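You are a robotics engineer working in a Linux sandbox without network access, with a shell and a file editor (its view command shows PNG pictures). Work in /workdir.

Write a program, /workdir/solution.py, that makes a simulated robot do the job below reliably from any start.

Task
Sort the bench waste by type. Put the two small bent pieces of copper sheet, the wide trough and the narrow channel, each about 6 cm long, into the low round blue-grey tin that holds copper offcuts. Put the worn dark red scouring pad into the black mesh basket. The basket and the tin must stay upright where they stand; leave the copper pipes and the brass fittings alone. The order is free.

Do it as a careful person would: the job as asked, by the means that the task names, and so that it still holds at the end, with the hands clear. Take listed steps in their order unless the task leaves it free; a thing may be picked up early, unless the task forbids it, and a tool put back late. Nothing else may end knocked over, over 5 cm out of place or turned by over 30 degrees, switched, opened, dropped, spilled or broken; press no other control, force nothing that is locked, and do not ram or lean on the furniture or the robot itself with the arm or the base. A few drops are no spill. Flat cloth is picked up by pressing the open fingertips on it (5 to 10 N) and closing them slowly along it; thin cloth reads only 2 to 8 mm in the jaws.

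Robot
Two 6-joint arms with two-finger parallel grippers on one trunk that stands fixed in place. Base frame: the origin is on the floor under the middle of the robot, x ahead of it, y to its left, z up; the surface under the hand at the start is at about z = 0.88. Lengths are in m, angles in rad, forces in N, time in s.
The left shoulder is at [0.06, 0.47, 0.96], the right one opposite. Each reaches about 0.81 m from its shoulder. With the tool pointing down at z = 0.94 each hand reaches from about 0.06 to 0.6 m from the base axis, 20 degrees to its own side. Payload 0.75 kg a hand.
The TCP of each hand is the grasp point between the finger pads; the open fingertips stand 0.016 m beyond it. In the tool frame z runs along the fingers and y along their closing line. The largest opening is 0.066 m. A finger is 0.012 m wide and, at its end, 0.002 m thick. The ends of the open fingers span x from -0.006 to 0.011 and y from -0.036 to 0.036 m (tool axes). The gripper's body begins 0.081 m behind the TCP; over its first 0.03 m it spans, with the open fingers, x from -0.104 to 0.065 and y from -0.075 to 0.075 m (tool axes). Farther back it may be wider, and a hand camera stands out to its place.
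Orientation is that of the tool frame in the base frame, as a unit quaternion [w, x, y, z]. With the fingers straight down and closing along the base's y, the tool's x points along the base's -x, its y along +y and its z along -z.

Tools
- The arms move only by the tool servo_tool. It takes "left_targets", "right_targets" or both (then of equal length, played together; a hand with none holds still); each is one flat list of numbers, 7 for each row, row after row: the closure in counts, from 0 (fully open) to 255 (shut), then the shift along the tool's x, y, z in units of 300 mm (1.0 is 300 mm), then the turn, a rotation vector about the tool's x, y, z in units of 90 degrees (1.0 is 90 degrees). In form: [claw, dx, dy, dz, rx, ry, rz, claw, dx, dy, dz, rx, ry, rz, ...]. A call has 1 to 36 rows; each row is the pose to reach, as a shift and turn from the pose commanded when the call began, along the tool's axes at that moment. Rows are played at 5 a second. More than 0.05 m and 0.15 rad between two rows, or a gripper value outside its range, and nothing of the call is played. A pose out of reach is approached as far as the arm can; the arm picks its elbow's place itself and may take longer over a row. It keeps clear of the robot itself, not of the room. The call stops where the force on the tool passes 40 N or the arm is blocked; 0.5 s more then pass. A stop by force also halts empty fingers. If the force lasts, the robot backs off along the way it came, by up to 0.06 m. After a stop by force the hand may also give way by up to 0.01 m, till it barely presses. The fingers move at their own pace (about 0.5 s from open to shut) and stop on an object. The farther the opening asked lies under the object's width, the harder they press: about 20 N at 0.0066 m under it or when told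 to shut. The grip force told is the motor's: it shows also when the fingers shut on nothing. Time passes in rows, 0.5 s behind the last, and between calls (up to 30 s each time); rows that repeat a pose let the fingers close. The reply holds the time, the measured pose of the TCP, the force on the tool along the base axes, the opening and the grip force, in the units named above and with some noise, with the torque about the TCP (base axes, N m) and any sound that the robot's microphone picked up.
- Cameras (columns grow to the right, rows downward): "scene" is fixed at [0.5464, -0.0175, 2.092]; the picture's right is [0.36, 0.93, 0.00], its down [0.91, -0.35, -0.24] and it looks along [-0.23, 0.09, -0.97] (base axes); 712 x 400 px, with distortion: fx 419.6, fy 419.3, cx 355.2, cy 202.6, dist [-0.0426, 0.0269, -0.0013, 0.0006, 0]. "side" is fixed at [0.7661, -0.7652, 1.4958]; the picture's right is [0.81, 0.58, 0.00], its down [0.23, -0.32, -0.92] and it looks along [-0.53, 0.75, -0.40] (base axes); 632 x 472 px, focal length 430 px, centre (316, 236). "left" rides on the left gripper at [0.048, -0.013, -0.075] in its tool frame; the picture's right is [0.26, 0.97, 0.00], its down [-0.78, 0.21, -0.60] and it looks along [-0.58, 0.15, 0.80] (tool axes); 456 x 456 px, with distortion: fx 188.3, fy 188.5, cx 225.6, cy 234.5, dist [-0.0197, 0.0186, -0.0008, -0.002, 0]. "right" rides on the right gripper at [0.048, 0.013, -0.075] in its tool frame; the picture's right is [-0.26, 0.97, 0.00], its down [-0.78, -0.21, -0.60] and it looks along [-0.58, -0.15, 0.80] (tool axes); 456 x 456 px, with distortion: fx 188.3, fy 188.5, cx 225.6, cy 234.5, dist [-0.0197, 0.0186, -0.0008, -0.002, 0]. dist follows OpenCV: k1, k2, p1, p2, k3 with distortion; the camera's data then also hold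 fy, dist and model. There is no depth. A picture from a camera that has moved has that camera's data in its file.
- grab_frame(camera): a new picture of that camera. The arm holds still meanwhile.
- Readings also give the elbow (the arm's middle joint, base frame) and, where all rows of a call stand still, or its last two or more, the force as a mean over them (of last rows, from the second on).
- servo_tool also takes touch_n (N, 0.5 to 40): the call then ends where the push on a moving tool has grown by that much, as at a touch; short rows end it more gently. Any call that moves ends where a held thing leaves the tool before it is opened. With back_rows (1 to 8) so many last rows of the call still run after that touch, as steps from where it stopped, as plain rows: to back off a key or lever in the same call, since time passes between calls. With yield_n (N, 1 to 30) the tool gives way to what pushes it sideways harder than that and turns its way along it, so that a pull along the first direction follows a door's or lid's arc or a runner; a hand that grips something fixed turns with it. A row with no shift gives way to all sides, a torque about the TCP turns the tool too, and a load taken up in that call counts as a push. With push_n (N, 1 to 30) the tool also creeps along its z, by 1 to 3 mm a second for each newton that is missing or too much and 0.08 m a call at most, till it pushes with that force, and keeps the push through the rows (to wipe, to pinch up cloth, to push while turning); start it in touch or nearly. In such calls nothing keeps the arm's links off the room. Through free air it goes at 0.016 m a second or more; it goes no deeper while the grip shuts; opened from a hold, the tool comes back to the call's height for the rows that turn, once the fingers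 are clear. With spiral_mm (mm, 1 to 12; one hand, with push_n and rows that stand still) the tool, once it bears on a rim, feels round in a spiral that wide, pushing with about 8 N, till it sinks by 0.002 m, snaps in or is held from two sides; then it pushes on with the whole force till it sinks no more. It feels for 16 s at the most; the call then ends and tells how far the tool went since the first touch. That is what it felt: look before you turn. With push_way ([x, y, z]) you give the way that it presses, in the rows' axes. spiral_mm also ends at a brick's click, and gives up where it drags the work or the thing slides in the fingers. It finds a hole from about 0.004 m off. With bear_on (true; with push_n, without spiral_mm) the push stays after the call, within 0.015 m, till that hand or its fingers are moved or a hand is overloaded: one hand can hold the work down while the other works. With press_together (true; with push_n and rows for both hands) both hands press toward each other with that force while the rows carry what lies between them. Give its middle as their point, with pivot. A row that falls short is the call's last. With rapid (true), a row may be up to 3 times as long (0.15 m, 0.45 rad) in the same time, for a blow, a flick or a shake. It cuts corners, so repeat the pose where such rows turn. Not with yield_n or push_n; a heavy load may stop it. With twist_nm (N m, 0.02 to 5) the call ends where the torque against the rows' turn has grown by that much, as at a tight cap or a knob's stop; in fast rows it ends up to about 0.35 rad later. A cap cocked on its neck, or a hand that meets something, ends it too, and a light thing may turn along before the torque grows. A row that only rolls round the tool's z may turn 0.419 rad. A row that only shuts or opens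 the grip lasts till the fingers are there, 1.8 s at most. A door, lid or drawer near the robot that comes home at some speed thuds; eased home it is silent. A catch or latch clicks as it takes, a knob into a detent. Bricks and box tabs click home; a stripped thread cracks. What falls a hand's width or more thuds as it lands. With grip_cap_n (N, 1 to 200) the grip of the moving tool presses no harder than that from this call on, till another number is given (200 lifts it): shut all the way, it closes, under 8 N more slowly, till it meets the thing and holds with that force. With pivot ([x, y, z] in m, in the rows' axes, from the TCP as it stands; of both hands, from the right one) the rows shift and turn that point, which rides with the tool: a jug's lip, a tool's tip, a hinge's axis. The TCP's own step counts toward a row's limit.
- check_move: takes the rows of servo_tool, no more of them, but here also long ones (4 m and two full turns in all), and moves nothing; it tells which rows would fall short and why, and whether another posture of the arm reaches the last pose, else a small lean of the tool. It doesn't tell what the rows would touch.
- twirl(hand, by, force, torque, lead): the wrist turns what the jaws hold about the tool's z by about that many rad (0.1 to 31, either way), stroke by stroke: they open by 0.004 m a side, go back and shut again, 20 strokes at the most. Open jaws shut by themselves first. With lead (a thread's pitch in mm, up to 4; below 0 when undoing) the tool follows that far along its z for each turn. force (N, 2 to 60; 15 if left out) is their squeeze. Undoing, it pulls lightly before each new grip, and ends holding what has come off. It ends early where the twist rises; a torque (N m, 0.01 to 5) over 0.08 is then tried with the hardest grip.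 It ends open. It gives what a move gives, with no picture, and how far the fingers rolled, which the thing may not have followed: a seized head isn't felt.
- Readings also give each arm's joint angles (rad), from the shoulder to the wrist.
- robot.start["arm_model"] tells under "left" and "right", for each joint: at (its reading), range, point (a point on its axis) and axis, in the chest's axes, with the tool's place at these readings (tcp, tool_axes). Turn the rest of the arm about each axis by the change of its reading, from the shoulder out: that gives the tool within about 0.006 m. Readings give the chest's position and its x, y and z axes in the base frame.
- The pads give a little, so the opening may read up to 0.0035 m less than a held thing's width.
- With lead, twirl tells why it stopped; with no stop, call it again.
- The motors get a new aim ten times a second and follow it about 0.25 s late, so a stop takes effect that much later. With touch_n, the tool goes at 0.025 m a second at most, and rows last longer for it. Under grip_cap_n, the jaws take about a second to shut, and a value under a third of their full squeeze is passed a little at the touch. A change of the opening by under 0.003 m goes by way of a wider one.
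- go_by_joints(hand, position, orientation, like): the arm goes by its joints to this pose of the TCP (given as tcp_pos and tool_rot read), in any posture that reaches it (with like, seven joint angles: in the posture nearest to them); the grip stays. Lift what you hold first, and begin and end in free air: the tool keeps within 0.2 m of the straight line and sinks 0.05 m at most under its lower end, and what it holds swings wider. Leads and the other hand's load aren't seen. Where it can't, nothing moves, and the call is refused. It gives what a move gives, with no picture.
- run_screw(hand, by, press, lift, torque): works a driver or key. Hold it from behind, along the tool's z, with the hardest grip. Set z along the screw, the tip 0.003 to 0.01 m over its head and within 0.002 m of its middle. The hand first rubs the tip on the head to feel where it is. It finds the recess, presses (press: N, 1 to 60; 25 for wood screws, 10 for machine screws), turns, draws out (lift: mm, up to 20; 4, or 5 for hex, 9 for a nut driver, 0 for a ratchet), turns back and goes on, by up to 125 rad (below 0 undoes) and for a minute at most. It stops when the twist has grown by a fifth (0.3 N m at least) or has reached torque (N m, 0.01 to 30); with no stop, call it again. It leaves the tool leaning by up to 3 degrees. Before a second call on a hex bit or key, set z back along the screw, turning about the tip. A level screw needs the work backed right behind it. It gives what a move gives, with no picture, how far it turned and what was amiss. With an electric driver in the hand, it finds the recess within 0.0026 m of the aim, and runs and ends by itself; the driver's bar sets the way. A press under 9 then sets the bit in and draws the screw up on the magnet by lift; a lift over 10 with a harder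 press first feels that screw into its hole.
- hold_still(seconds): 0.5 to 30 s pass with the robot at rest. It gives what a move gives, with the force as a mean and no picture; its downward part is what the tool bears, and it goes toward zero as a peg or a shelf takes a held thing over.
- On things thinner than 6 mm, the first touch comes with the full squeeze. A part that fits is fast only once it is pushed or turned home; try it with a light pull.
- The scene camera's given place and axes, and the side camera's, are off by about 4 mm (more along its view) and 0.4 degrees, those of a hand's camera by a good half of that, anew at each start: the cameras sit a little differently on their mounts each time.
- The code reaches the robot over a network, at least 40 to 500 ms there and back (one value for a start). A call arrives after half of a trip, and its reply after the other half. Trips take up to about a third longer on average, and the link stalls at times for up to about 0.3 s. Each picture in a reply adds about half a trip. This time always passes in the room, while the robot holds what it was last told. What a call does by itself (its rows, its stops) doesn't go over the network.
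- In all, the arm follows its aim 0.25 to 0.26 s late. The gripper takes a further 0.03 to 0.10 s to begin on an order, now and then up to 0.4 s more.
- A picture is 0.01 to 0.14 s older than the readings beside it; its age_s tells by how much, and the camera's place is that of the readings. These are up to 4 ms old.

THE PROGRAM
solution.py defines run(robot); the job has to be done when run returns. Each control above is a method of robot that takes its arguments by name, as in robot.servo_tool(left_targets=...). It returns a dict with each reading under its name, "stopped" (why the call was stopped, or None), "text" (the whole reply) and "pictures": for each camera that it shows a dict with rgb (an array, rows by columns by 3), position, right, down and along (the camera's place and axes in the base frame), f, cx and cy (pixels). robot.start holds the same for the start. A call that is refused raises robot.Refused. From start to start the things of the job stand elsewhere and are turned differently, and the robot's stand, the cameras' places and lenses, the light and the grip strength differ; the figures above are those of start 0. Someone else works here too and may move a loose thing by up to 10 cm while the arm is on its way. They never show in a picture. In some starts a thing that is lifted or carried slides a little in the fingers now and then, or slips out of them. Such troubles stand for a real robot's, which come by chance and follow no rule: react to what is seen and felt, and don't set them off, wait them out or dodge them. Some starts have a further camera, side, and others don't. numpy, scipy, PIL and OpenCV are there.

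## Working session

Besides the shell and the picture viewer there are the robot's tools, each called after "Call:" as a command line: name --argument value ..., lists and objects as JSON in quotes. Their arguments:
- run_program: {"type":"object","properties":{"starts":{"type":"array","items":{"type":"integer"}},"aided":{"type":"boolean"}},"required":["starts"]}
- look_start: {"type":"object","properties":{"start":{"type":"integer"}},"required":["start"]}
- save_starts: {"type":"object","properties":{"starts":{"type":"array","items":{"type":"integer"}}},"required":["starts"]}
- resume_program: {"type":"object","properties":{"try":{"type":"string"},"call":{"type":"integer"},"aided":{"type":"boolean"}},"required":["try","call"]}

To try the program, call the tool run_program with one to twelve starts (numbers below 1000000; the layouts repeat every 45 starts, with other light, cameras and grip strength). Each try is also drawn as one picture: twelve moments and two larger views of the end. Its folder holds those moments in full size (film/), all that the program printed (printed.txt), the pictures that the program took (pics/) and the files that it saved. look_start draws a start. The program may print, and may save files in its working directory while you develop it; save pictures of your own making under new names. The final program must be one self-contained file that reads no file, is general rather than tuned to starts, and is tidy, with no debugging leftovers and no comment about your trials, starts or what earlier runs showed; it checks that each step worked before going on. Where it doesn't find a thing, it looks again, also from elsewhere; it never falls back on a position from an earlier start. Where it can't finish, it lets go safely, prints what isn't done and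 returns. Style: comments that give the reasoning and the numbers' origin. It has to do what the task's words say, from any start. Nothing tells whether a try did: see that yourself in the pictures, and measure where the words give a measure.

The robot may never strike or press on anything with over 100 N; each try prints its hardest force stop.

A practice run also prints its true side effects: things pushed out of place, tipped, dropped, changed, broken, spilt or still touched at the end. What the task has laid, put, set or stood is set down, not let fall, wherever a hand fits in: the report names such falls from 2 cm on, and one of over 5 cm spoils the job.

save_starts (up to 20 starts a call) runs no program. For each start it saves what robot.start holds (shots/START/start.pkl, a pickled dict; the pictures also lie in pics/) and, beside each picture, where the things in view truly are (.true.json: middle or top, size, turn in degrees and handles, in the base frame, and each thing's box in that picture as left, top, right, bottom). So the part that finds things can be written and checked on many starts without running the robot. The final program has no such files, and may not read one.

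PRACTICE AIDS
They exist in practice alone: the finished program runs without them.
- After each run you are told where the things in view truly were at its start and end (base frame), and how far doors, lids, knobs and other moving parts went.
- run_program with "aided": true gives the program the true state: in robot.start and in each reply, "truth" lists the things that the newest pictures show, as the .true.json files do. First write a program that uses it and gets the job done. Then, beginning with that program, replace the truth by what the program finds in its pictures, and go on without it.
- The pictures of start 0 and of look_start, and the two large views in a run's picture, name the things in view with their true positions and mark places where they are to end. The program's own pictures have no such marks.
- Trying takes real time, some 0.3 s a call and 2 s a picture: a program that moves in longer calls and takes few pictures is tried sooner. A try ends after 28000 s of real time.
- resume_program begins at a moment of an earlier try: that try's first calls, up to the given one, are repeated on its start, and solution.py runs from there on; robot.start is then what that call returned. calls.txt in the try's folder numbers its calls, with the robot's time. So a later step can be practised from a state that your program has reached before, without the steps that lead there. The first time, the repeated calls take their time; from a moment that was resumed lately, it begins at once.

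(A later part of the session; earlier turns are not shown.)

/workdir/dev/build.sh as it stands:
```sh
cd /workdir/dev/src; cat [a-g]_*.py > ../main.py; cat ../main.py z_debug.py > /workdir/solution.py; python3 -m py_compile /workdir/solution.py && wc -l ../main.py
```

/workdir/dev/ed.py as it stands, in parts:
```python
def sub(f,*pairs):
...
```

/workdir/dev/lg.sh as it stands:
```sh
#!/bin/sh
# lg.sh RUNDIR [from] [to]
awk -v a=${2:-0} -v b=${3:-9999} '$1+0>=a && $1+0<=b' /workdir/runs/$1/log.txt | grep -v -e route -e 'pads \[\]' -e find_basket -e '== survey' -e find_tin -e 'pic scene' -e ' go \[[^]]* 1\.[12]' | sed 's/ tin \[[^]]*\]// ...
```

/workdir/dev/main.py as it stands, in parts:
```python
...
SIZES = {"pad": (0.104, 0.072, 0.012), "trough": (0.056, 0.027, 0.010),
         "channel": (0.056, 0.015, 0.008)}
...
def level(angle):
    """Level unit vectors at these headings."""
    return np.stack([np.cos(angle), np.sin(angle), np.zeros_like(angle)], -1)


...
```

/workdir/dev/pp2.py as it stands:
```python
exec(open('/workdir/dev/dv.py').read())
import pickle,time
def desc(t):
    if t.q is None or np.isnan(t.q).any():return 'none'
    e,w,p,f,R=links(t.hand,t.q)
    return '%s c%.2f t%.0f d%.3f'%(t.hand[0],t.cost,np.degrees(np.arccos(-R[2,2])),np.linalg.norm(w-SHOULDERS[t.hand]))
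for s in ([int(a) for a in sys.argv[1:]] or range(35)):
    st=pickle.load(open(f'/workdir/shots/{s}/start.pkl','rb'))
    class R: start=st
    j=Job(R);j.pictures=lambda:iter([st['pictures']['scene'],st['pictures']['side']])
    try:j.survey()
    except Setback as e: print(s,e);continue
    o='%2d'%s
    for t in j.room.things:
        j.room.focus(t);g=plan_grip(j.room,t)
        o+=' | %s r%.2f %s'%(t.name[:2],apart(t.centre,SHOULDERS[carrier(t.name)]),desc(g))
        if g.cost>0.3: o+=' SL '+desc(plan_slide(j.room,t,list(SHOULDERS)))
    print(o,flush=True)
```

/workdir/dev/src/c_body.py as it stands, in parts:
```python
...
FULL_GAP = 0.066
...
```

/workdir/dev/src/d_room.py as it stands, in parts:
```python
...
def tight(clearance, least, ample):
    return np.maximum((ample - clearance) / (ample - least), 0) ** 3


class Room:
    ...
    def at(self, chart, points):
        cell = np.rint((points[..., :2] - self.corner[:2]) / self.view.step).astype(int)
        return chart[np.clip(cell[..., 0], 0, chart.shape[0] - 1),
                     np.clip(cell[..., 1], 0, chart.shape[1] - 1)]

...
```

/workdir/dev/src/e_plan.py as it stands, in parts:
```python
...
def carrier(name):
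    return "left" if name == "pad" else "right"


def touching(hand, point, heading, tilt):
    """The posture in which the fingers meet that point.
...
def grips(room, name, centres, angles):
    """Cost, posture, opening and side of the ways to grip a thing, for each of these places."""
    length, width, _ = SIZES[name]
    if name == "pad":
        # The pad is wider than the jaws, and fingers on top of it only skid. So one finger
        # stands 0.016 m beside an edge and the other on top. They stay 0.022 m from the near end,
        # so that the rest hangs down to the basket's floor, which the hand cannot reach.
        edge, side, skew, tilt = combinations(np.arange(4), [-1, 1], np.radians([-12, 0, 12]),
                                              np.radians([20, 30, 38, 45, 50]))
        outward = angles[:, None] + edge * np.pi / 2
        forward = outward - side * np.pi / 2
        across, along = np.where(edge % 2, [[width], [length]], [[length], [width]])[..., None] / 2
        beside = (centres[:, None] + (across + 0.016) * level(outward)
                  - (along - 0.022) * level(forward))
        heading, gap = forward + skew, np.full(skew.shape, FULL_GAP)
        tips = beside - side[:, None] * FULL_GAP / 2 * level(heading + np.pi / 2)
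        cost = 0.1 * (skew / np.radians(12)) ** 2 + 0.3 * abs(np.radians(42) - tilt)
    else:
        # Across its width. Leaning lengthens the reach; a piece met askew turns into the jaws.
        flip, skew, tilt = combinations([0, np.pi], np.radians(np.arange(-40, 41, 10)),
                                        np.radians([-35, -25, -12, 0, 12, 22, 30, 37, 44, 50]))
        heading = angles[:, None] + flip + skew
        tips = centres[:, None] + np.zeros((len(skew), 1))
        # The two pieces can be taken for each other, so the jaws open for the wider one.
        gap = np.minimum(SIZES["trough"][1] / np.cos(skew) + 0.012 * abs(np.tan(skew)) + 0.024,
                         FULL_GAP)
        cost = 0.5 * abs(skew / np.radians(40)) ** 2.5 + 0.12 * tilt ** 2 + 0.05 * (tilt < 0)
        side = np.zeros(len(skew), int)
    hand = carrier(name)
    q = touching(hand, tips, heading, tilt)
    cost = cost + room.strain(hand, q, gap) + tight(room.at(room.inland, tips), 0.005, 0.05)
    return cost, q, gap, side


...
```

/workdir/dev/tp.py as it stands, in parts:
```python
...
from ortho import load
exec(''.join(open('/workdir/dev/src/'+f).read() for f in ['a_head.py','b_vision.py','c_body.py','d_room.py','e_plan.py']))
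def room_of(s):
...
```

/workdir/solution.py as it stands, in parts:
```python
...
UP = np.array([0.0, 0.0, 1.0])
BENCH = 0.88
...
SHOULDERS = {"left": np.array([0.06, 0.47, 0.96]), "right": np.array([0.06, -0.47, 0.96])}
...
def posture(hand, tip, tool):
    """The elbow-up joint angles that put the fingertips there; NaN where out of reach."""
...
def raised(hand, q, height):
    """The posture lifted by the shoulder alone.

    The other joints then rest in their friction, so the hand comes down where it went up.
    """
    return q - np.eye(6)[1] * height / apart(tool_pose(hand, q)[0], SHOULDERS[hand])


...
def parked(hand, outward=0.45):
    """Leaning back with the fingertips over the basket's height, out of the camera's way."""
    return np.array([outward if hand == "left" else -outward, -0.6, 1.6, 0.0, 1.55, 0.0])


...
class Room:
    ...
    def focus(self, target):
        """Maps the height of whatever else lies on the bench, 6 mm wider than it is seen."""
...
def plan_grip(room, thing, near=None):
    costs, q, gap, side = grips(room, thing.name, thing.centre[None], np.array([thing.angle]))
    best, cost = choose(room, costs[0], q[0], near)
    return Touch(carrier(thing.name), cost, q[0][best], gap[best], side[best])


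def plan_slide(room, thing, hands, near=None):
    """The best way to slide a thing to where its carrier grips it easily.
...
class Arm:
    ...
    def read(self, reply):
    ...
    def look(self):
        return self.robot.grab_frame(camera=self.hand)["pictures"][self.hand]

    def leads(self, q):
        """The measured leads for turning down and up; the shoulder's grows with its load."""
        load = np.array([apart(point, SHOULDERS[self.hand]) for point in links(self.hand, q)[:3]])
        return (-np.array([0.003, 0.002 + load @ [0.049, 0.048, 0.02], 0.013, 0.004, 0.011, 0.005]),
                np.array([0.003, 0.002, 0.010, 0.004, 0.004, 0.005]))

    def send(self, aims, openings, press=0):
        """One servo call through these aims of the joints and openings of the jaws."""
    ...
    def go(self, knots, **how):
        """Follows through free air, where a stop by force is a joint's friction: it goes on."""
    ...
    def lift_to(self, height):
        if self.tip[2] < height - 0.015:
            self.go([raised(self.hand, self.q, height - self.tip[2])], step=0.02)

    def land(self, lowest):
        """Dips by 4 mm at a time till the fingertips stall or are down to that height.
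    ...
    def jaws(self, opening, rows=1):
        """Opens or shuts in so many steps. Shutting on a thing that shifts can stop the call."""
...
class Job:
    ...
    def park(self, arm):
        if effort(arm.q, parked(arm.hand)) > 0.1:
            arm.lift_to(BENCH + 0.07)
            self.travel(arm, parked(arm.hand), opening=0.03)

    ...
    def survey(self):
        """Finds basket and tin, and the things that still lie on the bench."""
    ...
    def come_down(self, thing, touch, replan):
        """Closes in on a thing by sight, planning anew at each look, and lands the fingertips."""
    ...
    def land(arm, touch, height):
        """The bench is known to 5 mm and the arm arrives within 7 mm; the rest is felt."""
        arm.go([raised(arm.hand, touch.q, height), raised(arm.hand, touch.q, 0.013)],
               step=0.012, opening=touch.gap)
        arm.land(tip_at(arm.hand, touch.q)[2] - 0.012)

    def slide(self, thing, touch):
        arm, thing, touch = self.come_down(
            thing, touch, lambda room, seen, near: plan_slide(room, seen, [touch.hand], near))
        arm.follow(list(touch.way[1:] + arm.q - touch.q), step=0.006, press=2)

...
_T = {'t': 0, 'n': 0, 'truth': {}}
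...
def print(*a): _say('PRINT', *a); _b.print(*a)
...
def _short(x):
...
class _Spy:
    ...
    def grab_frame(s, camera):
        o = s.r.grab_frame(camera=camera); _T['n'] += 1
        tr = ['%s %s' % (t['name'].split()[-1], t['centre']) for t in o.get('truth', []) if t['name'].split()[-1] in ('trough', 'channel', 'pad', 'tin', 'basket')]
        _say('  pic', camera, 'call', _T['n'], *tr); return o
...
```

View /workdir/view/a.png

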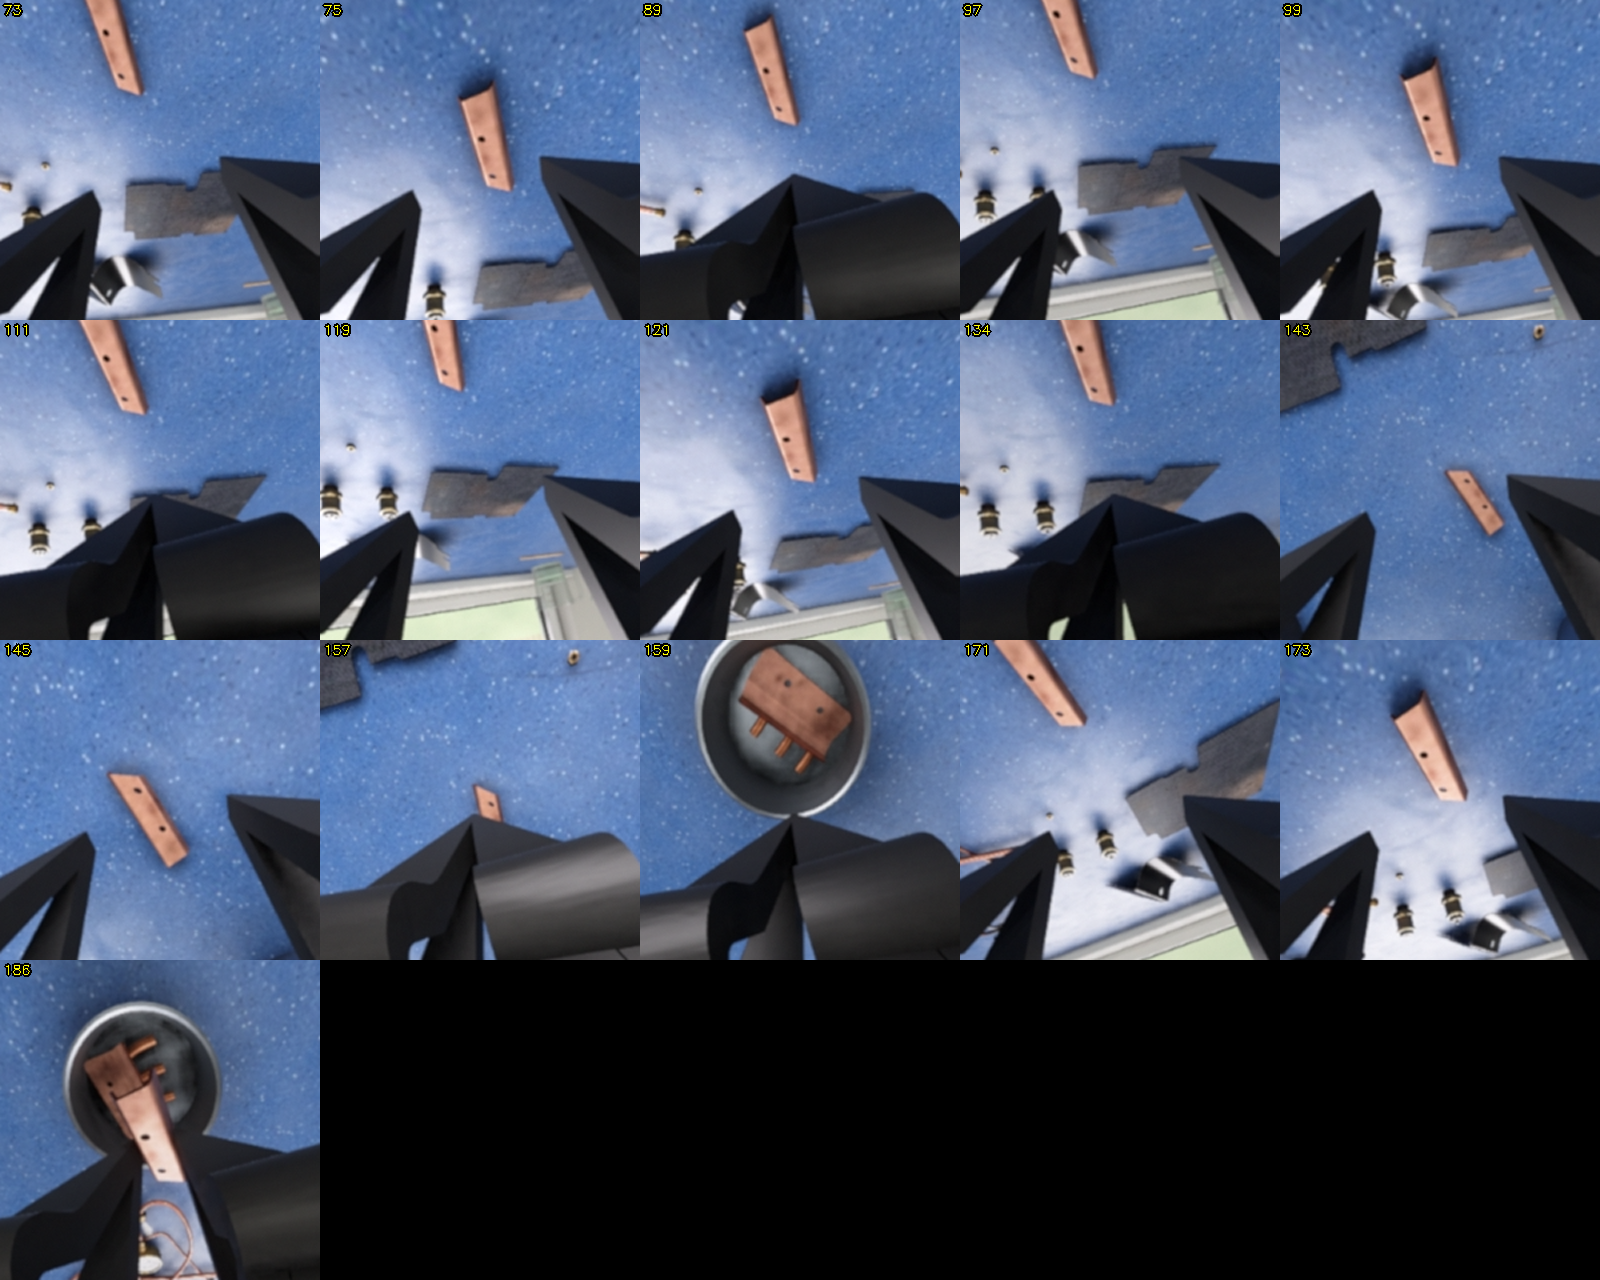

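```bash
cd /workdir; cat > dev/x_regrip.py <<'EOF'

def _work(self):
    for arm in self.arms.values():
        arm.go([posture(arm.hand, arm.tip + 0.045 * UP, arm.tool), parked(arm.hand)])
    n=0
    for r in range(14):
        try:
            for arm in self.arms.values(): self.park(arm)
            self.survey()
            thing=[t for t in self.room.things if t.name=='channel'][0]
            self.tried.clear();self.room.focus(thing);g=plan_grip(self.room,thing)
            if g.cost>0.3:
                s=plan_slide(self.room,thing,list(SHOULDERS))
                if s.cost<g.cost: self.slide(thing,s);continue
            for k in range(4):
                arm,thing,g=self.come_down(thing,g,plan_grip);self.tried.clear()
                z0=arm.tip[2];arm.jaws(0.0,rows=4);g0=arm.gap;z1=arm.tip[2]
                if n%2:
                    arm.jaws(arm.gap+0.006);arm.land(arm.tip[2]-0.008);arm.jaws(0.0,rows=2)
                g1=arm.gap;z2=arm.tip[2];n+=1
                try:
                    arm.lift_to(BENCH+0.075);res='ok'
                except Setback: res='LOST'
                arm.look()
                print('regrip' if n%2==0 else 'plain ',_short(g)[:32],'z %.1f %.1f %.1f gap %.1f %.1f %.1f'%tuple(1000*np.array([z0,z1,z2,g0,g1,arm.gap])),res)
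                arm.go([raised(arm.hand,g.q,0.008)],step=0.015);arm.jaws(g.gap,rows=2)
                arm.lift_to(BENCH+0.07)
                if n>=8: return
        except (Setback,IndexError) as e: print('sb',e)
Job.work=_work
EOF
sh dev/build.sh; cat dev/x_regrip.py >> solution.py; grep -n "68" /dev/null; sh dev/lg.sh 034_start68 318 345 | cut -c1-170 | tail -22; sh dev/lg.sh 034_start76 | grep -B4 -A2 "STOP" | cut -c1-150
```

```text
1234 ../main.py
323.2 r land [ 0.546 -0.12 0.883] low 0.870 895.4 892.3 890.6 888.6 882.9 882.8 882.7 882.9 F [11. 6. 5.]
325.4 r jaws [ 0.546 -0.12 0.883] F [-8. -5. 2.] g 0.0145 27.9
327.0 r go [ 0.549 -0.119 0.953] err [-1. -1. -2.] F [ 6. 4. -6.] g 0.0144 
327.0 == put_in_tin
329.2 r go [ 0.373 -0.285 0.969] err [ 0. 2. -1.] F [14. 9. 1.] g 0.0145 
329.2 pic right call 206 trough [0.37, -0.305, 0.894] channel [0.366, -0.295, 0.973]
329.2 tin_below [[ 0.377 -0.303 0.88 ], 0.841] 
329.2 in_hand [True, -0.001] 
331.8 r go [ 0.379 -0.304 0.923] err [ 0. -4. 1.] F [2. 1. 8.] g 0.0145 
334.9 r land [ 0.377 -0.304 0.907] low 0.906 922.9 918.4 913.4 909.4 906.6 F [-3. -2. 6.]
336.4 r jaws [ 0.376 -0.304 0.906] F [-1. -0. 5.] g 0.0264 0.1
338.4 r go [ 0.376 -0.303 0.976] err [0. 2. 0.] F [ -0. -1. -10.] g 0.0264 
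342.6 pieces [trough(0.3950 0.0200 a30 s0.00), trough(0.4125 0.0000 a120 s0.00)] 
342.6 PRINT All sorted.
342.6 real 450 cpu 25
101.0 r go [ 0.489 -0.127 0.954] err [-1. -1. -1.] F [ -1. -1. -10.] g 0.0006 
101.0 pic right call 64 trough [0.488, -0.132, 0.949] channel [0.565, -0.177, 0.884]
101.0 in_hand [True, -0.016] 
101.0 == put_in_tin
103.3 STOP call 65 stopped in row 8 (right hand): the held thing left the tool
103.3 r go [ 0.404 -0.312 0.982] err [87. 82. 12.] F [-12. -6. -4.] g 0.0 
103.3 PRINT Carrying the trough: stopped in row 8 (right hand): the held thing left the tool
--
175.6 plan_grip Touch(right c0.02 tilt22 hd20 d0.523 gap0.051) 
177.7 r go [ 0.571 -0.178 0.898] err [2. 0. 2.] F [-17. -10. -1.] g 0.0505 
183.4 r land [ 0.57 -0.178 0.881] low 0.870 897.6 894.6 890.5 886.5 882.0 880.7 880.5 880.6 F [1. 2. 4.]
185.2 r jaws [ 0.57 -0.178 0.88 ] F [-3. -1. 3.] g 0.0153 28.1
187.5 STOP call 121 stopped in row 5 (right hand): the held thing left the tool
187.5 r go [ 0.574 -0.176 0.959] err [ 0. -1. 4.] F [10. 6. 4.] g 0.0 
187.5 PRINT Carrying the channel: stopped in row 5 (right hand): the held thing left the tool
```

Call:
run_program --starts '[75,57]' --aided true

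```text
start 75: the program ran to its end; ended at 213 s after 173 calls; force stops 0; side effects: none; picture: runs/035_start75/film.png
truly, at the start (base frame, m): copper trough middle [0.549, -0.136, 0.884], turned -104.0 degrees; scrap tin middle [0.431, -0.302, 0.903], turned -93.0 degrees; copper channel middle [0.55, -0.202, 0.884], turned -167.0 degrees; scouring pad middle [0.405, -0.173, 0.886]; waste paper basket middle [0.426, 0.092, 1.025], turned -144.0 degrees; wire brush middle [0.31, 0.47, 0.9], turned -88.0 degrees; pipe offcut middle [0.415, -0.302, 0.887], turned -93.0 degrees; pipe offcut middle [0.431, -0.302, 0.887], turned -93.0 degrees; pipe offcut middle [0.448, -0.303, 0.887], turned -93.0 degrees; copper boiler plate middle [0.549, 0.41, 0.883], turned -90.0 degrees; union nut on the gauge pipe middle [0.533, -0.356, 0.886], turned -89.0 degrees; steel cab side middle [0.547, 0.58, 0.881], turned -90.0 degrees; vice jaw middle [0.264, 0.8, 0.948], slid to 0.0 (shut 0.0, open 0.08); pressure gauge middle [0.602, -0.367, 0.89], turned -89.0 degrees; thick copper pipe middle [0.594, -0.345, 0.887], turned -90.0 degrees; bent copper pipe middle [0.61, -0.433, 0.887], turned -90.0 degrees
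truly, at the end (base frame, m): copper trough middle [0.549, -0.136, 0.884], turned -103.0 degrees; scrap tin middle [0.431, -0.302, 0.903], turned -93.0 degrees; copper channel middle [0.578, -0.158, 0.886], turned 161.0 degrees; scouring pad middle [0.405, -0.173, 0.886]; waste paper basket middle [0.426, 0.092, 1.025], turned -144.0 degrees; small brass nut middle [0.645, -0.251, 0.882], turned -90.0 degrees; valve adjuster middle [0.706, -0.22, 0.909], turned to 0.0 degrees (shut -180.0, open 180.0); safety valve middle [0.706, -0.22, 0.894], turned -90.0 degrees; thin copper pipe middle [0.62, -0.351, 0.882], turned -90.0 degrees; union nut on the gauge pipe middle [0.533, -0.356, 0.886], turned -89.0 degrees; valve adjuster middle [0.708, -0.27, 0.909], turned to -0.0 degrees (shut -180.0, open 180.0); safety valve middle [0.708, -0.27, 0.894], turned -90.0 degrees; thick copper pipe middle [0.594, -0.345, 0.887], turned -90.0 degrees; pressure gauge middle [0.602, -0.367, 0.89], turned -89.0 degrees; tread plate middle [0.701, -0.107, 0.883], turned -90.0 degrees; union nut on the bent pipe middle [0.575, -0.414, 0.885], turned -90.0 degrees
truly, parts that move: vice jaw slides from 0 (shut) to 80 (open) mm: 0 at the start, 0 to 0 on the way, 0 at the end; vice screw bar turns from 0 (shut) to 200 (open) degrees: 0 at the start, 0 to 0 on the way, 0 at the end; valve adjuster turns from -180 (shut) to 180 (open) degrees: 0 at the start, 0 to 0 on the way, 0 at the end; valve adjuster turns from -180 (shut) to 180 (open) degrees: -0 at the start, -0 to -0 on the way, -0 at the end; valve adjuster turns from -180 (shut) to 180 (open) degrees: 0 at the start, 0 to 0 on the way, 0 at the end; valve lever turns from 0 (shut) to 60 (open) degrees: -0 at the start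, -0 to -0 on the way, -0 at the end
plain  Touch(right c0.01 tilt12 hd30 d0 z 879.7 878.6 878.6 gap 14.6 14.6 14.5 ok
regrip Touch(right c0.01 tilt12 hd30 d0 z 879.5 879.4 878.9 gap 13.7 14.3 0.0 ok
sb stopped in row 1 (right hand): the held thing left the tool; the commanded pose is now the measured one
plain  Touch(right c0.01 tilt12 hd25 d0 z 880.0 879.2 879.2 gap 14.3 14.3 14.3 ok
regrip Touch(right c0.01 tilt12 hd30 d0 z 879.7 879.7 878.6 gap 14.2 14.5 14.5 ok
plain  Touch(right c0.01 tilt12 hd30 d0 z 879.8 878.9 878.9 gap 14.4 14.4 14.4 ok
regrip Touch(right c0.01 tilt12 hd25 d0 z 880.1 880.0 878.9 gap 14.2 14.6 0.1 ok
sb stopped in row 1 (right hand): the held thing left the tool; the commanded pose is now the measured one
plain  Touch(right c0.02 tilt22 hd-15 d z 883.7 882.4 882.4 gap 15.2 15.2 15.2 ok
regrip Touch(right c0.02 tilt22 hd-15 d z 884.0 882.6 882.1 gap 15.0 15.2 0.6 LOST
Not done: the pad still lies on the bench; the trough still lies on the bench; the channel still lies on the bench.

start 57: the program ran to its end; ended at 213 s after 168 calls; force stops 0; side effects: none; picture: runs/035_start57/film.png
truly, at the start (base frame, m): copper trough middle [0.582, -0.071, 0.884], turned -82.0 degrees; scrap tin middle [0.364, -0.281, 0.903], turned 113.0 degrees; copper channel middle [0.513, -0.135, 0.884], turned 169.0 degrees; scouring pad middle [0.332, -0.097, 0.886]; waste paper basket middle [0.404, 0.268, 1.025], turned -84.0 degrees; wire brush middle [0.31, 0.57, 0.9], turned -88.0 degrees; pipe offcut middle [0.348, -0.288, 0.887], turned 113.0 degrees; pipe offcut middle [0.363, -0.281, 0.887], turned 113.0 degrees; pipe offcut middle [0.379, -0.274, 0.887], turned 113.0 degrees; copper boiler plate middle [0.549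, 0.51, 0.883], turned -90.0 degrees; union nut on the gauge pipe middle [0.533, -0.256, 0.886], turned -89.0 degrees; steel parts tray middle [0.59, -0.61, 0.891], turned 0.0 degrees; steel cab side middle [0.547, 0.68, 0.881], turned -90.0 degrees; pressure gauge middle [0.602, -0.267, 0.89], turned -89.0 degrees; bent copper pipe middle [0.61, -0.333, 0.887], turned -90.0 degrees; pen middle [0.35, -0.83, 0.885], turned -85.0 degrees
truly, at the end (base frame, m): copper trough middle [0.582, -0.071, 0.884], turned -82.0 degrees; scrap tin middle [0.364, -0.281, 0.903], turned 113.0 degrees; copper channel middle [0.508, -0.116, 0.884], turned 169.0 degrees; scouring pad middle [0.332, -0.097, 0.886]; waste paper basket middle [0.404, 0.268, 1.025], turned -84.0 degrees; union nut on the gauge pipe middle [0.533, -0.256, 0.886], turned -89.0 degrees; thin copper pipe middle [0.62, -0.251, 0.882], turned -90.0 degrees; thick copper pipe middle [0.594, -0.245, 0.887], turned -90.0 degrees; pressure gauge middle [0.602, -0.267, 0.89], turned -89.0 degrees; valve adjuster middle [0.706, -0.12, 0.909], turned to 0.0 degrees (shut -180.0, open 180.0); safety valve middle [0.706, -0.12, 0.894], turned -90.0 degrees; valve adjuster middle [0.708, -0.17, 0.909], turned to -0.0 degrees (shut -180.0, open 180.0); pipe offcut middle [0.379, -0.274, 0.887], turned 113.0 degrees; safety valve middle [0.708, -0.17, 0.894], turned -90.0 degrees; union nut on the bent pipe middle [0.575, -0.314, 0.885], turned -90.0 degrees; pipe offcut middle [0.363, -0.281, 0.887], turned 113.0 degrees
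truly, parts that move: vice jaw slides from 0 (shut) to 80 (open) mm: 0 at the start, 0 to 0 on the way, 0 at the end; valve adjuster turns from -180 (shut) to 180 (open) degrees: 0 at the start, 0 to 0 on the way, 0 at the end; valve adjuster turns from -180 (shut) to 180 (open) degrees: -0 at the start, -0 to -0 on the way, -0 at the end; valve adjuster turns from -180 (shut) to 180 (open) degrees: 0 at the start, 0 to 0 on the way, 0 at the end
plain  Touch(right c0.01 tilt12 hd5 d0. z 881.3 880.9 880.9 gap 14.9 14.9 14.9 ok
regrip Touch(right c0.01 tilt12 hd5 d0. z 881.3 880.7 880.5 gap 15.1 14.7 14.7 ok
plain  Touch(right c0.01 tilt12 hd5 d0. z 881.2 880.7 880.7 gap 15.2 15.2 15.2 ok
regrip Touch(right c0.01 tilt12 hd10 d0 z 881.6 882.1 881.0 gap 14.4 15.0 15.0 ok
plain  Touch(right c0.01 tilt12 hd10 d0 z 881.6 881.3 881.3 gap 14.5 14.5 14.5 ok
regrip Touch(right c0.01 tilt12 hd5 d0. z 881.4 881.3 880.7 gap 14.5 15.0 15.0 ok
plain  Touch(right c0.01 tilt12 hd5 d0. z 881.3 880.8 880.8 gap 14.6 14.6 14.6 ok
regrip Touch(right c0.01 tilt12 hd10 d0 z 881.8 881.5 880.9 gap 14.8 15.0 15.0 ok
Not done: the pad still lies on the bench; the trough still lies on the bench; the channel still lies on the bench.
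```

```bash
cd /workdir; cat > dev/x_regrip.py <<'EOF'

_sv=_Spy.servo_tool
def _sv2(s,**k):
    if _T.get('cap'): k['grip_cap_n']=_T.pop('cap')
    return _sv(s,**k)
_Spy.servo_tool=_sv2
def _work(self):
    for arm in self.arms.values():
        arm.go([posture(arm.hand, arm.tip + 0.045 * UP, arm.tool), parked(arm.hand)])
    n=0
    for r in range(20):
        try:
            for arm in self.arms.values(): self.park(arm)
            self.survey()
            thing=sorted([t for t in self.room.things if t.name=='channel'],key=lambda t:-t.score)[0]
            self.tried.clear();self.room.focus(thing);g=plan_grip(self.room,thing)
            if g.cost>0.3:
                s=plan_slide(self.room,thing,list(SHOULDERS))
                if s.cost<g.cost: self.slide(thing,s);continue
            for k in range(8):
                arm,thing,g=self.come_down(thing,g,plan_grip);self.tried.clear()
                cap=[200,10][n%2];re=n//2%2;_T['cap']=cap
                z0=arm.tip[2];arm.jaws(0.0,rows=4);g0=arm.gap;z1=arm.tip[2]
                if re:
                    arm.jaws(arm.gap+0.006);arm.land(arm.tip[2]-0.008);arm.jaws(0.0,rows=2)
                g1=arm.gap;z2=arm.tip[2];n+=1;f=_T['o']['right_grip_force']
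                try:
                    arm.lift_to(BENCH+0.05);q=arm.q.copy();g2=arm.gap
                    arm.go([q-[0.15,0,0,0,0,0],q])
                except Setback: g2=0
                print('regrip' if re else 'plain ',cap,f,_short(g)[18:30],'gap %.1f %.1f %.1f %.1f'%tuple(1000*np.array([g0,g1,g2,arm.gap])),'ok' if arm.gap>0.01 else 'LOST')
                try: arm.go([raised(arm.hand,g.q,0.006)],step=0.015);arm.jaws(g.gap,rows=2)
                except Setback: pass
                arm.lift_to(BENCH+0.07)
                if n>=20: return
        except (Setback,IndexError) as e: print('sb',e)
Job.work=_work
EOF
sh dev/build.sh; cat dev/x_regrip.py >> solution.py
```

```text
1234 ../main.py
```

Call:
run_program --starts '[75]' --aided true

```text
start 75: the program ran to its end; ended at 539 s after 419 calls; force stops 0; side effects: none; picture: runs/036_start75/film.png
truly, at the start (base frame, m): copper trough middle [0.549, -0.136, 0.884], turned -104.0 degrees; scrap tin middle [0.431, -0.302, 0.903], turned -93.0 degrees; copper channel middle [0.55, -0.202, 0.884], turned -167.0 degrees; scouring pad middle [0.405, -0.173, 0.886]; waste paper basket middle [0.426, 0.092, 1.025], turned -144.0 degrees; wire brush middle [0.31, 0.47, 0.9], turned -88.0 degrees; pipe offcut middle [0.415, -0.302, 0.887], turned -93.0 degrees; pipe offcut middle [0.431, -0.302, 0.887], turned -93.0 degrees; pipe offcut middle [0.448, -0.303, 0.887], turned -93.0 degrees; copper boiler plate middle [0.549, 0.41, 0.883], turned -90.0 degrees; union nut on the gauge pipe middle [0.533, -0.356, 0.886], turned -89.0 degrees; steel cab side middle [0.547, 0.58, 0.881], turned -90.0 degrees; vice jaw middle [0.264, 0.8, 0.948], slid to 0.0 (shut 0.0, open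 0.08); pressure gauge middle [0.602, -0.367, 0.89], turned -89.0 degrees; thick copper pipe middle [0.594, -0.345, 0.887], turned -90.0 degrees; bent copper pipe middle [0.61, -0.433, 0.887], turned -90.0 degrees
truly, at the end (base frame, m): copper trough middle [0.549, -0.136, 0.884], turned -104.0 degrees; scrap tin middle [0.431, -0.302, 0.903], turned -93.0 degrees; copper channel middle [0.552, -0.195, 0.884], turned -163.0 degrees; scouring pad middle [0.405, -0.173, 0.886]; waste paper basket middle [0.426, 0.092, 1.025], turned -144.0 degrees; small brass nut middle [0.645, -0.251, 0.882], turned -90.0 degrees; valve adjuster middle [0.706, -0.22, 0.909], turned to 0.0 degrees (shut -180.0, open 180.0); pipe offcut middle [0.448, -0.303, 0.887], turned -93.0 degrees; safety valve middle [0.706, -0.22, 0.894], turned -90.0 degrees; union nut on the gauge pipe middle [0.533, -0.356, 0.886], turned -89.0 degrees; thin copper pipe middle [0.62, -0.351, 0.882], turned -90.0 degrees; pipe offcut middle [0.431, -0.302, 0.887], turned -93.0 degrees; valve adjuster middle [0.708, -0.27, 0.909], turned to -0.0 degrees (shut -180.0, open 180.0); safety valve middle [0.708, -0.27, 0.894], turned -90.0 degrees; thick copper pipe middle [0.594, -0.345, 0.887], turned -90.0 degrees; pipe offcut middle [0.415, -0.302, 0.887], turned -93.0 degrees
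truly, parts that move: vice jaw slides from 0 (shut) to 80 (open) mm: 0 at the start, 0 to 0 on the way, 0 at the end; vice screw bar turns from 0 (shut) to 200 (open) degrees: 0 at the start, 0 to 0 on the way, 0 at the end; valve adjuster turns from -180 (shut) to 180 (open) degrees: 0 at the start, 0 to 0 on the way, 0 at the end; valve adjuster turns from -180 (shut) to 180 (open) degrees: -0 at the start, -0 to -0 on the way, -0 at the end; valve adjuster turns from -180 (shut) to 180 (open) degrees: 0 at the start, 0 to 0 on the way, 0 at the end
plain  200 30.6 tilt12 hd30  gap 14.6 14.6 14.6 14.6 ok
plain  10 8.1 tilt12 hd35  gap 15.3 15.3 0.0 0.0 LOST
regrip 200 32.6 tilt12 hd35  gap 14.5 14.8 14.8 14.8 ok
regrip 10 10.2 tilt12 hd35  gap 15.1 15.3 15.2 14.8 ok
plain  200 28.7 tilt12 hd40  gap 14.7 14.7 0.0 0.3 LOST
plain  10 7.9 tilt12 hd20  gap 15.4 15.4 0.0 0.2 LOST
regrip 200 32.6 tilt12 hd20  gap 14.0 14.8 14.7 14.7 ok
regrip 10 9.3 tilt12 hd20  gap 15.0 15.5 15.1 15.0 ok
plain  200 30.9 tilt12 hd25  gap 14.5 14.5 0.0 0.0 LOST
plain  10 9.9 tilt12 hd25  gap 15.3 15.3 15.0 15.0 ok
regrip 200 32.6 tilt12 hd25  gap 14.3 14.7 14.7 14.6 ok
regrip 10 9.4 tilt12 hd25  gap 15.3 15.8 15.0 15.0 ok
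plain  200 30.3 tilt12 hd25  gap 14.1 14.1 0.0 0.0 LOST
plain  10 7.6 tilt12 hd20  gap 15.5 15.5 15.2 15.2 ok
regrip 200 33.3 tilt12 hd25  gap 14.1 14.8 0.0 0.0 LOST
regrip 10 9.0 tilt12 hd25  gap 15.0 15.4 15.0 14.9 ok
plain  200 30.1 tilt12 hd30  gap 14.3 14.3 0.0 0.1 LOST
plain  10 9.3 tilt12 hd30  gap 15.0 15.0 0.0 0.0 LOST
regrip 200 32.5 tilt12 hd30  gap 14.7 14.5 14.6 14.6 ok
regrip 10 8.3 tilt12 hd35  gap 15.3 15.2 0.0 9.4 LOST
Not done: the pad still lies on the bench; the trough still lies on the bench; the channel still lies on the bench.
```

```bash
cd /workdir; python - <<'EOF'
s=open('dev/x_regrip.py').read()
a=s.index("                cap=[200");b=s.index("                try: arm.go([raised(arm.hand,g.q,0.006)]")
s=s[:a]+'''                arm.jaws(0.0,rows=4);g0=arm.gap;n+=1;z0=arm.tip[2];tr=[]
                def peek():
                    o=self.robot.r.grab_frame(camera='right');_T['n']+=1
                    t=[t for t in o['truth'] if 'channel' in t['name']]
                    tr.append('%.0f:%.1f/%s'%(1000*(arm.tip[2]-z0),1000*arm.gap,'%.0f,t%d'%(1000*t[0]['centre'][2]-884,t[0]['tilt']) if t else '-'))
                try:
                    peek()
                    aim=arm.aim.copy();aim[1]=arm.q[1]+arm.leads(arm.q)[0][1]
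                    for h in np.arange(-0.008,0.03,0.003):
                        arm.send([raised(arm.hand,aim,h)],[0.0]);peek()
                        if arm.tip[2]>z0+0.008: break
                    arm.lift_to(BENCH+0.05);peek()
                except Setback: peek()
                print(_short(g)[18:30],*tr,'ok' if arm.gap>0.01 else 'LOST')
'''+s[b:].replace('n>=20','n>=10')
open('dev/x_slow.py','w').write(s)
EOF
sh dev/build.sh; cat dev/x_slow.py >> solution.py
```

```text
1234 ../main.py
```

Call:
run_program --starts '[75]' --aided true

```text
start 75: the program ran to its end; ended at 266 s after 285 calls; force stops 0; side effects: none; picture: runs/037_start75/film.png
truly, at the start (base frame, m): copper trough middle [0.549, -0.136, 0.884], turned -104.0 degrees; scrap tin middle [0.431, -0.302, 0.903], turned -93.0 degrees; copper channel middle [0.55, -0.202, 0.884], turned -167.0 degrees; scouring pad middle [0.405, -0.173, 0.886]; waste paper basket middle [0.426, 0.092, 1.025], turned -144.0 degrees; wire brush middle [0.31, 0.47, 0.9], turned -88.0 degrees; pipe offcut middle [0.415, -0.302, 0.887], turned -93.0 degrees; pipe offcut middle [0.431, -0.302, 0.887], turned -93.0 degrees; pipe offcut middle [0.448, -0.303, 0.887], turned -93.0 degrees; copper boiler plate middle [0.549, 0.41, 0.883], turned -90.0 degrees; union nut on the gauge pipe middle [0.533, -0.356, 0.886], turned -89.0 degrees; steel cab side middle [0.547, 0.58, 0.881], turned -90.0 degrees; vice jaw middle [0.264, 0.8, 0.948], slid to 0.0 (shut 0.0, open 0.08); pressure gauge middle [0.602, -0.367, 0.89], turned -89.0 degrees; thick copper pipe middle [0.594, -0.345, 0.887], turned -90.0 degrees; bent copper pipe middle [0.61, -0.433, 0.887], turned -90.0 degrees
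truly, at the end (base frame, m): copper trough middle [0.549, -0.136, 0.884], turned -104.0 degrees; scrap tin middle [0.431, -0.302, 0.903], turned -93.0 degrees; copper channel middle [0.564, -0.199, 0.884], turned -161.0 degrees; scouring pad middle [0.405, -0.173, 0.886]; waste paper basket middle [0.426, 0.092, 1.025], turned -144.0 degrees; small brass nut middle [0.645, -0.251, 0.882], turned -90.0 degrees; valve adjuster middle [0.706, -0.22, 0.909], turned to 0.0 degrees (shut -180.0, open 180.0); safety valve middle [0.706, -0.22, 0.894], turned -90.0 degrees; valve adjuster middle [0.708, -0.27, 0.909], turned to -0.0 degrees (shut -180.0, open 180.0); thin copper pipe middle [0.62, -0.351, 0.882], turned -90.0 degrees; pipe offcut middle [0.448, -0.303, 0.887], turned -93.0 degrees; union nut on the gauge pipe middle [0.533, -0.356, 0.886], turned -89.0 degrees; safety valve middle [0.708, -0.27, 0.894], turned -90.0 degrees; thick copper pipe middle [0.594, -0.345, 0.887], turned -90.0 degrees; pipe offcut middle [0.431, -0.302, 0.887], turned -93.0 degrees; small steel screw middle [0.672, -0.327, 0.883], turned -90.0 degrees
truly, parts that move: vice jaw slides from 0 (shut) to 80 (open) mm: 0 at the start, 0 to 0 on the way, 0 at the end; vice screw bar turns from 0 (shut) to 200 (open) degrees: 0 at the start, 0 to 0 on the way, 0 at the end; valve adjuster turns from -180 (shut) to 180 (open) degrees: 0 at the start, 0 to 0 on the way, 0 at the end; valve adjuster turns from -180 (shut) to 180 (open) degrees: -0 at the start, -0 to -0 on the way, -0 at the end; valve adjuster turns from -180 (shut) to 180 (open) degrees: 0 at the start, 0 to 0 on the way, 0 at the end
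tilt12 hd30  0:14.6/0,t4 -0:14.6/0,t4 -0:14.6/0,t4 1:14.6/1,t4 2:14.6/3,t4 8:14.6/9,t4 8:14.6/9,t4 54:14.6/57,t7 ok
tilt12 hd35  0:14.6/0,t4 -0:14.6/0,t4 0:14.5/0,t5 1:14.5/1,t5 4:14.5/5,t5 8:14.5/8,t5 10:14.5/11,t5 54:14.5/57,t8 ok
tilt12 hd35  0:14.5/0,t2 -0:14.5/0,t2 -0:14.5/0,t2 4:14.5/4,t2 4:14.5/4,t2 7:14.5/8,t2 10:14.4/11,t3 57:14.4/60,t7 ok
tilt12 hd30  0:14.8/0,t3 -0:14.8/0,t3 0:14.7/0,t3 3:14.7/3,t4 8:14.7/8,t4 56:14.7/57,t7 ok
tilt12 hd30  0:13.9/0,t0 -0:14.0/0,t0 -0:13.8/0,t0 0:13.7/0,t1 7:0.1/0,t1 LOST
tilt12 hd30  0:14.9/0,t2 -0:14.9/0,t2 -0:14.8/0,t3 2:14.8/2,t4 3:14.8/3,t4 6:14.8/6,t4 10:0.0/0,t1 15:0.0/0,t1 LOST
tilt12 hd35  0:14.4/0,t1 1:13.9/0,t1 1:13.3/0,t1 8:0.0/0,t1 LOST
tilt12 hd35  0:14.6/0,t0 -0:14.2/0,t1 0:14.1/0,t1 7:0.1/0,t1 LOST
tilt12 hd35  0:14.9/0,t1 -0:14.9/0,t3 1:14.8/2,t3 4:14.8/4,t3 7:14.8/6,t3 9:14.8/9,t3 56:14.8/57,t7 ok
tilt12 hd35  0:14.5/0,t2 -0:14.5/0,t3 -0:14.4/0,t3 3:14.4/3,t3 3:14.4/3,t3 8:14.4/8,t3 9:14.4/10,t3 56:14.4/58,t7 ok
Not done: the pad still lies on the bench; the trough still lies on the bench; the channel still lies on the bench.
```

```bash
cd /workdir; sh dev/build.sh; grep "pic scene" runs/034_start68/log.txt | sed 's/.*call \([0-9]*\)/\1/' | awk '{s=$0; sub(/^[0-9]+ /,"",s); gsub(/(trough|channel|pad) \[[^]]*\]/,"",s); gsub(/ +/," ",s); if (s!=p && s ~ /basket/ && s ~ /tin/) print $1, s; p=s}' | uniq -f1 | head -12; sh dev/lg.sh 034_start68 | grep -v "pieces\|pads\|plan_\|pic " | cut -c1-140 | sed -n '8,100p' | grep -B7 -A9 "STOP"
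```

```text
1234 ../main.py
3  tin [0.373, -0.297, 0.903] basket [0.383, 0.258, 1.025]
28  tin [0.373, -0.297, 0.903] basket [0.383, 0.259, 1.025]
61  tin [0.373, -0.297, 0.903] basket [0.383, 0.262, 1.025]
93  tin [0.373, -0.297, 0.903] basket [0.383, 0.263, 1.025]
190  tin [0.373, -0.303, 0.903] basket [0.383, 0.263, 1.025]
205.6 r jaws [ 0.563 -0.032 0.887] F [12. 10. 10.] g 0.0261 29.6
206.6 r jaws [ 0.561 -0.03 0.887] F [-3. -2. 3.] g 0.0341 0.1
209.7 r ease 887.1 887.4 887.2 887.9 893.4
211.4 r jaws [ 0.561 -0.031 0.895] F [7. 6. 0.] g 0.0005 29.0
212.8 r go [ 0.562 -0.028 0.964] err [-0. 0. 9.] F [ 2. 3. -8.] g 0.0005 
212.8 in_hand [True, -0.014] 
212.8 == put_in_tin
214.9 STOP call 128 stopped in row 7 (right hand): the held thing left the tool
214.9 r go [ 0.504 -0.142 0.961] err [126. 145. -9.] F [-15. -11. -3.] g 0.0 
214.9 PRINT Carrying the channel: stopped in row 7 (right hand): the held thing left the tool
214.9 in_hand [True, 0.009] 
214.9 == put_in_tin
216.8 r go [ 0.381 -0.282 0.968] err [ 3. 5. -2.] F [15. 10. 1.] g 0.0 
216.8 tin_below [[ 0.374 -0.298 0.88 ], 0.887] 
216.8 in_hand [False, 0.000] 
218.7 r go [ 0.379 -0.296 0.94 ] err [-1. -1. 4.] F [3. 2. 7.] g 0.0 
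221.9 r land [ 0.379 -0.298 0.922] low 0.921 939.6 934.2 929.4 927.1 921.8 F [-0. -0. 6.]
```

```bash
cd /workdir; cat > dev/nudge.py <<'EOF'
import glob,re,sys,numpy as np
for pre in sys.argv[1:]:
  for d in sorted(glob.glob('/workdir/runs/%s*'%pre)):
    last={};o=[];ctx=''
    for l in open(d+'/log.txt'):
        if '== ' in l and 'survey' not in l: ctx=' '.join(l.split('==')[1].replace('(',' ').split()[:2])
        if ' pic ' in l:
            for n in ('tin','basket'):
                m=re.search(n+r' \[([^\]]*)\]',l)
                if m:
                    p=np.array(eval(m[1]))
                    if n in last and np.linalg.norm(p-last[n])>(0.0019 if n=='tin' else 0.0005): o.append('%s %.0fmm@%s(%s)'%(n,1000*np.linalg.norm(p-last[n]),l.split()[0],ctx))
                    last[n]=p
    if o: print(d.split('/')[-1],*o)
EOF
python dev/nudge.py 029 030 031 033 034; sh dev/lg.sh 034_start68 0 112 | grep -v "pieces\|pads\|pic " | cut -c1-140 | grep "carry\|jaws\|near_c" 
```

```text
029_start12 tin 4mm@228.3(put_in_tin)
029_start23 basket 1mm@43.0(put_in_basket)
030_start29 basket 60mm@13.0(carry pad)
030_start31 tin 3mm@149.5(put_in_tin)
031_start47 basket 83mm@11.1(carry pad)
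033_start62 tin 2mm@265.0(put_in_tin)
034_start68 basket 1mm@49.9(carry pad) basket 3mm@101.8(carry pad) basket 1mm@158.0(put_in_basket) tin 6mm@306.6(put_in_tin)
 5.9 == carry pad(0.3900 0.0325 a151 s0.85) Touch(left c0.15 tilt45 hd-17 d0.431 gap0.066)
 19.7 near_corner pad(0.4068 0.0357 a153 s0.88) 
 41.7 l jaws [0.383 0.051 0.888] F [ 1. -7. 11.] g 0.0072 14.0
 48.8 l jaws [0.369 0.03 0.908] F [-1. 3. -1.] g 0.0657 0.1
 60.8 == carry pad(0.3825 0.0350 a155 s0.84) Touch(left c0.14 tilt38 hd-25 d0.435 gap0.066)
 76.3 near_corner pad(0.3977 0.0363 a156 s0.90) 
 93.6 l jaws [0.384 0.046 0.887] F [ 3. -11. 11.] g 0.0073 16.7
100.7 l jaws [0.365 0.026 0.904] F [ 1. -2. -0.] g 0.0662 0.2
```

```bash
cd /workdir/dev; (cd ..; OMP_NUM_THREADS=1 python dev/pp2.py | cut -d'|' -f1,2 > /tmp/before.txt) ; PYTHONPATH=. python - <<'EOF'
from ed import sub
sub('e_plan.py',
"""        tips = beside - side[:, None] * FULL_GAP / 2 * level(heading + np.pi / 2)
        cost = 0.1 * (skew / np.radians(12)) ** 2 + 0.3 * abs(np.radians(42) - tilt)
""","""        inward = -side[:, None] * level(heading + np.pi / 2)
        tips = beside + FULL_GAP / 2 * inward
        cost = 0.1 * (skew / np.radians(12)) ** 2 + 0.3 * abs(np.radians(42) - tilt)
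        # The hand ends up by the inner finger, and needs room there too.
        shut = room.strain(hand, touching(hand, beside + 0.06 * inward, heading, tilt), 0.01)
""",
"""        side = np.zeros(len(skew), int)
    hand = carrier(name)
    q = touching(hand, tips, heading, tilt)
    cost = cost + room.strain(hand, q, gap) + tight(room.at(room.inland, tips), 0.005, 0.05)
    return cost, q, gap, side
""","""        side, shut = np.zeros(len(skew), int), 0
    q = touching(hand, tips, heading, tilt)
    strain = np.maximum(room.strain(hand, q, gap), shut)
    return cost + strain + tight(room.at(room.inland, tips), 0.005, 0.05), q, gap, side
""",
"""    length, width, _ = SIZES[name]
    if name == "pad":
        # The pad is wider""","""    hand, (length, width, _) = carrier(name), SIZES[name]
    if name == "pad":
        # The pad is wider""")
EOF
sh build.sh; cd ..; OMP_NUM_THREADS=1 python dev/pp2.py | cut -d'|' -f1,2 > /tmp/after.txt; paste /tmp/before.txt /tmp/after.txt | awk -F'\t' '$1!=$2' | cut -c1-150
```

```text
1236 ../main.py
 7 | pa r0.62 l c0.02 t45 d0.531 	 7 | pa r0.62 l c0.04 t45 d0.531 
 9 | pa r0.63 l c0.02 t45 d0.519 	 9 | pa r0.63 l c0.05 t38 d0.530 
13 | pa r0.70 l c0.14 t45 d0.549 	13 | pa r0.70 l c0.20 t50 d0.538 
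14 | pa r0.51 l c0.02 t45 d0.386 	14 | pa r0.51 l c0.04 t45 d0.386 
15 | pa r0.64 l c0.06 t38 d0.497 	15 | pa r0.64 l c0.19 t38 d0.487 
17 | pa r0.69 l c0.43 t50 d0.574 SL r c0.25 t0 d0.505 	17 | pa r0.69 none SL r c0.26 t0 d0.505 
18 | pa r0.72 l c0.41 t50 d0.570 SL r c0.28 t20 d0.534 	18 | pa r0.72 l c1.03 t50 d0.570 SL r c0.30 t20 d0.527 
19 | pa r0.67 l c0.02 t45 d0.515 	19 | pa r0.67 l c0.22 t45 d0.515 
20 | pa r0.68 l c0.02 t45 d0.529 	20 | pa r0.68 l c0.14 t38 d0.535 
23 | pa r0.54 l c0.15 t45 d0.425 	23 | pa r0.54 l c0.84 t50 d0.415 SL r c0.27 t33 d0.525 
25 | pa r0.63 l c0.02 t38 d0.488 	25 | pa r0.63 l c0.04 t38 d0.488 
30 | pa r0.73 l c0.24 t50 d0.568 	30 | pa r0.73 l c0.40 t50 d0.572 SL r c0.35 t0 d0.483 
31 | pa r0.75 l c0.46 t50 d0.575 SL r c0.26 t0 d0.432 	31 | pa r0.75 l c0.81 t50 d0.575 SL r c0.27 t0 d0.432 
32 | pa r0.67 l c0.13 t45 d0.527 	32 | pa r0.67 l c0.66 t38 d0.544 SL r c0.26 t0 d0.553 
33 | pa r0.53 l c0.02 t38 d0.398 	33 | pa r0.53 l c0.14 t38 d0.528 
34 | pa r0.59 l c0.12 t45 d0.536 	34 | pa r0.59 l c0.19 t45 d0.536 
```

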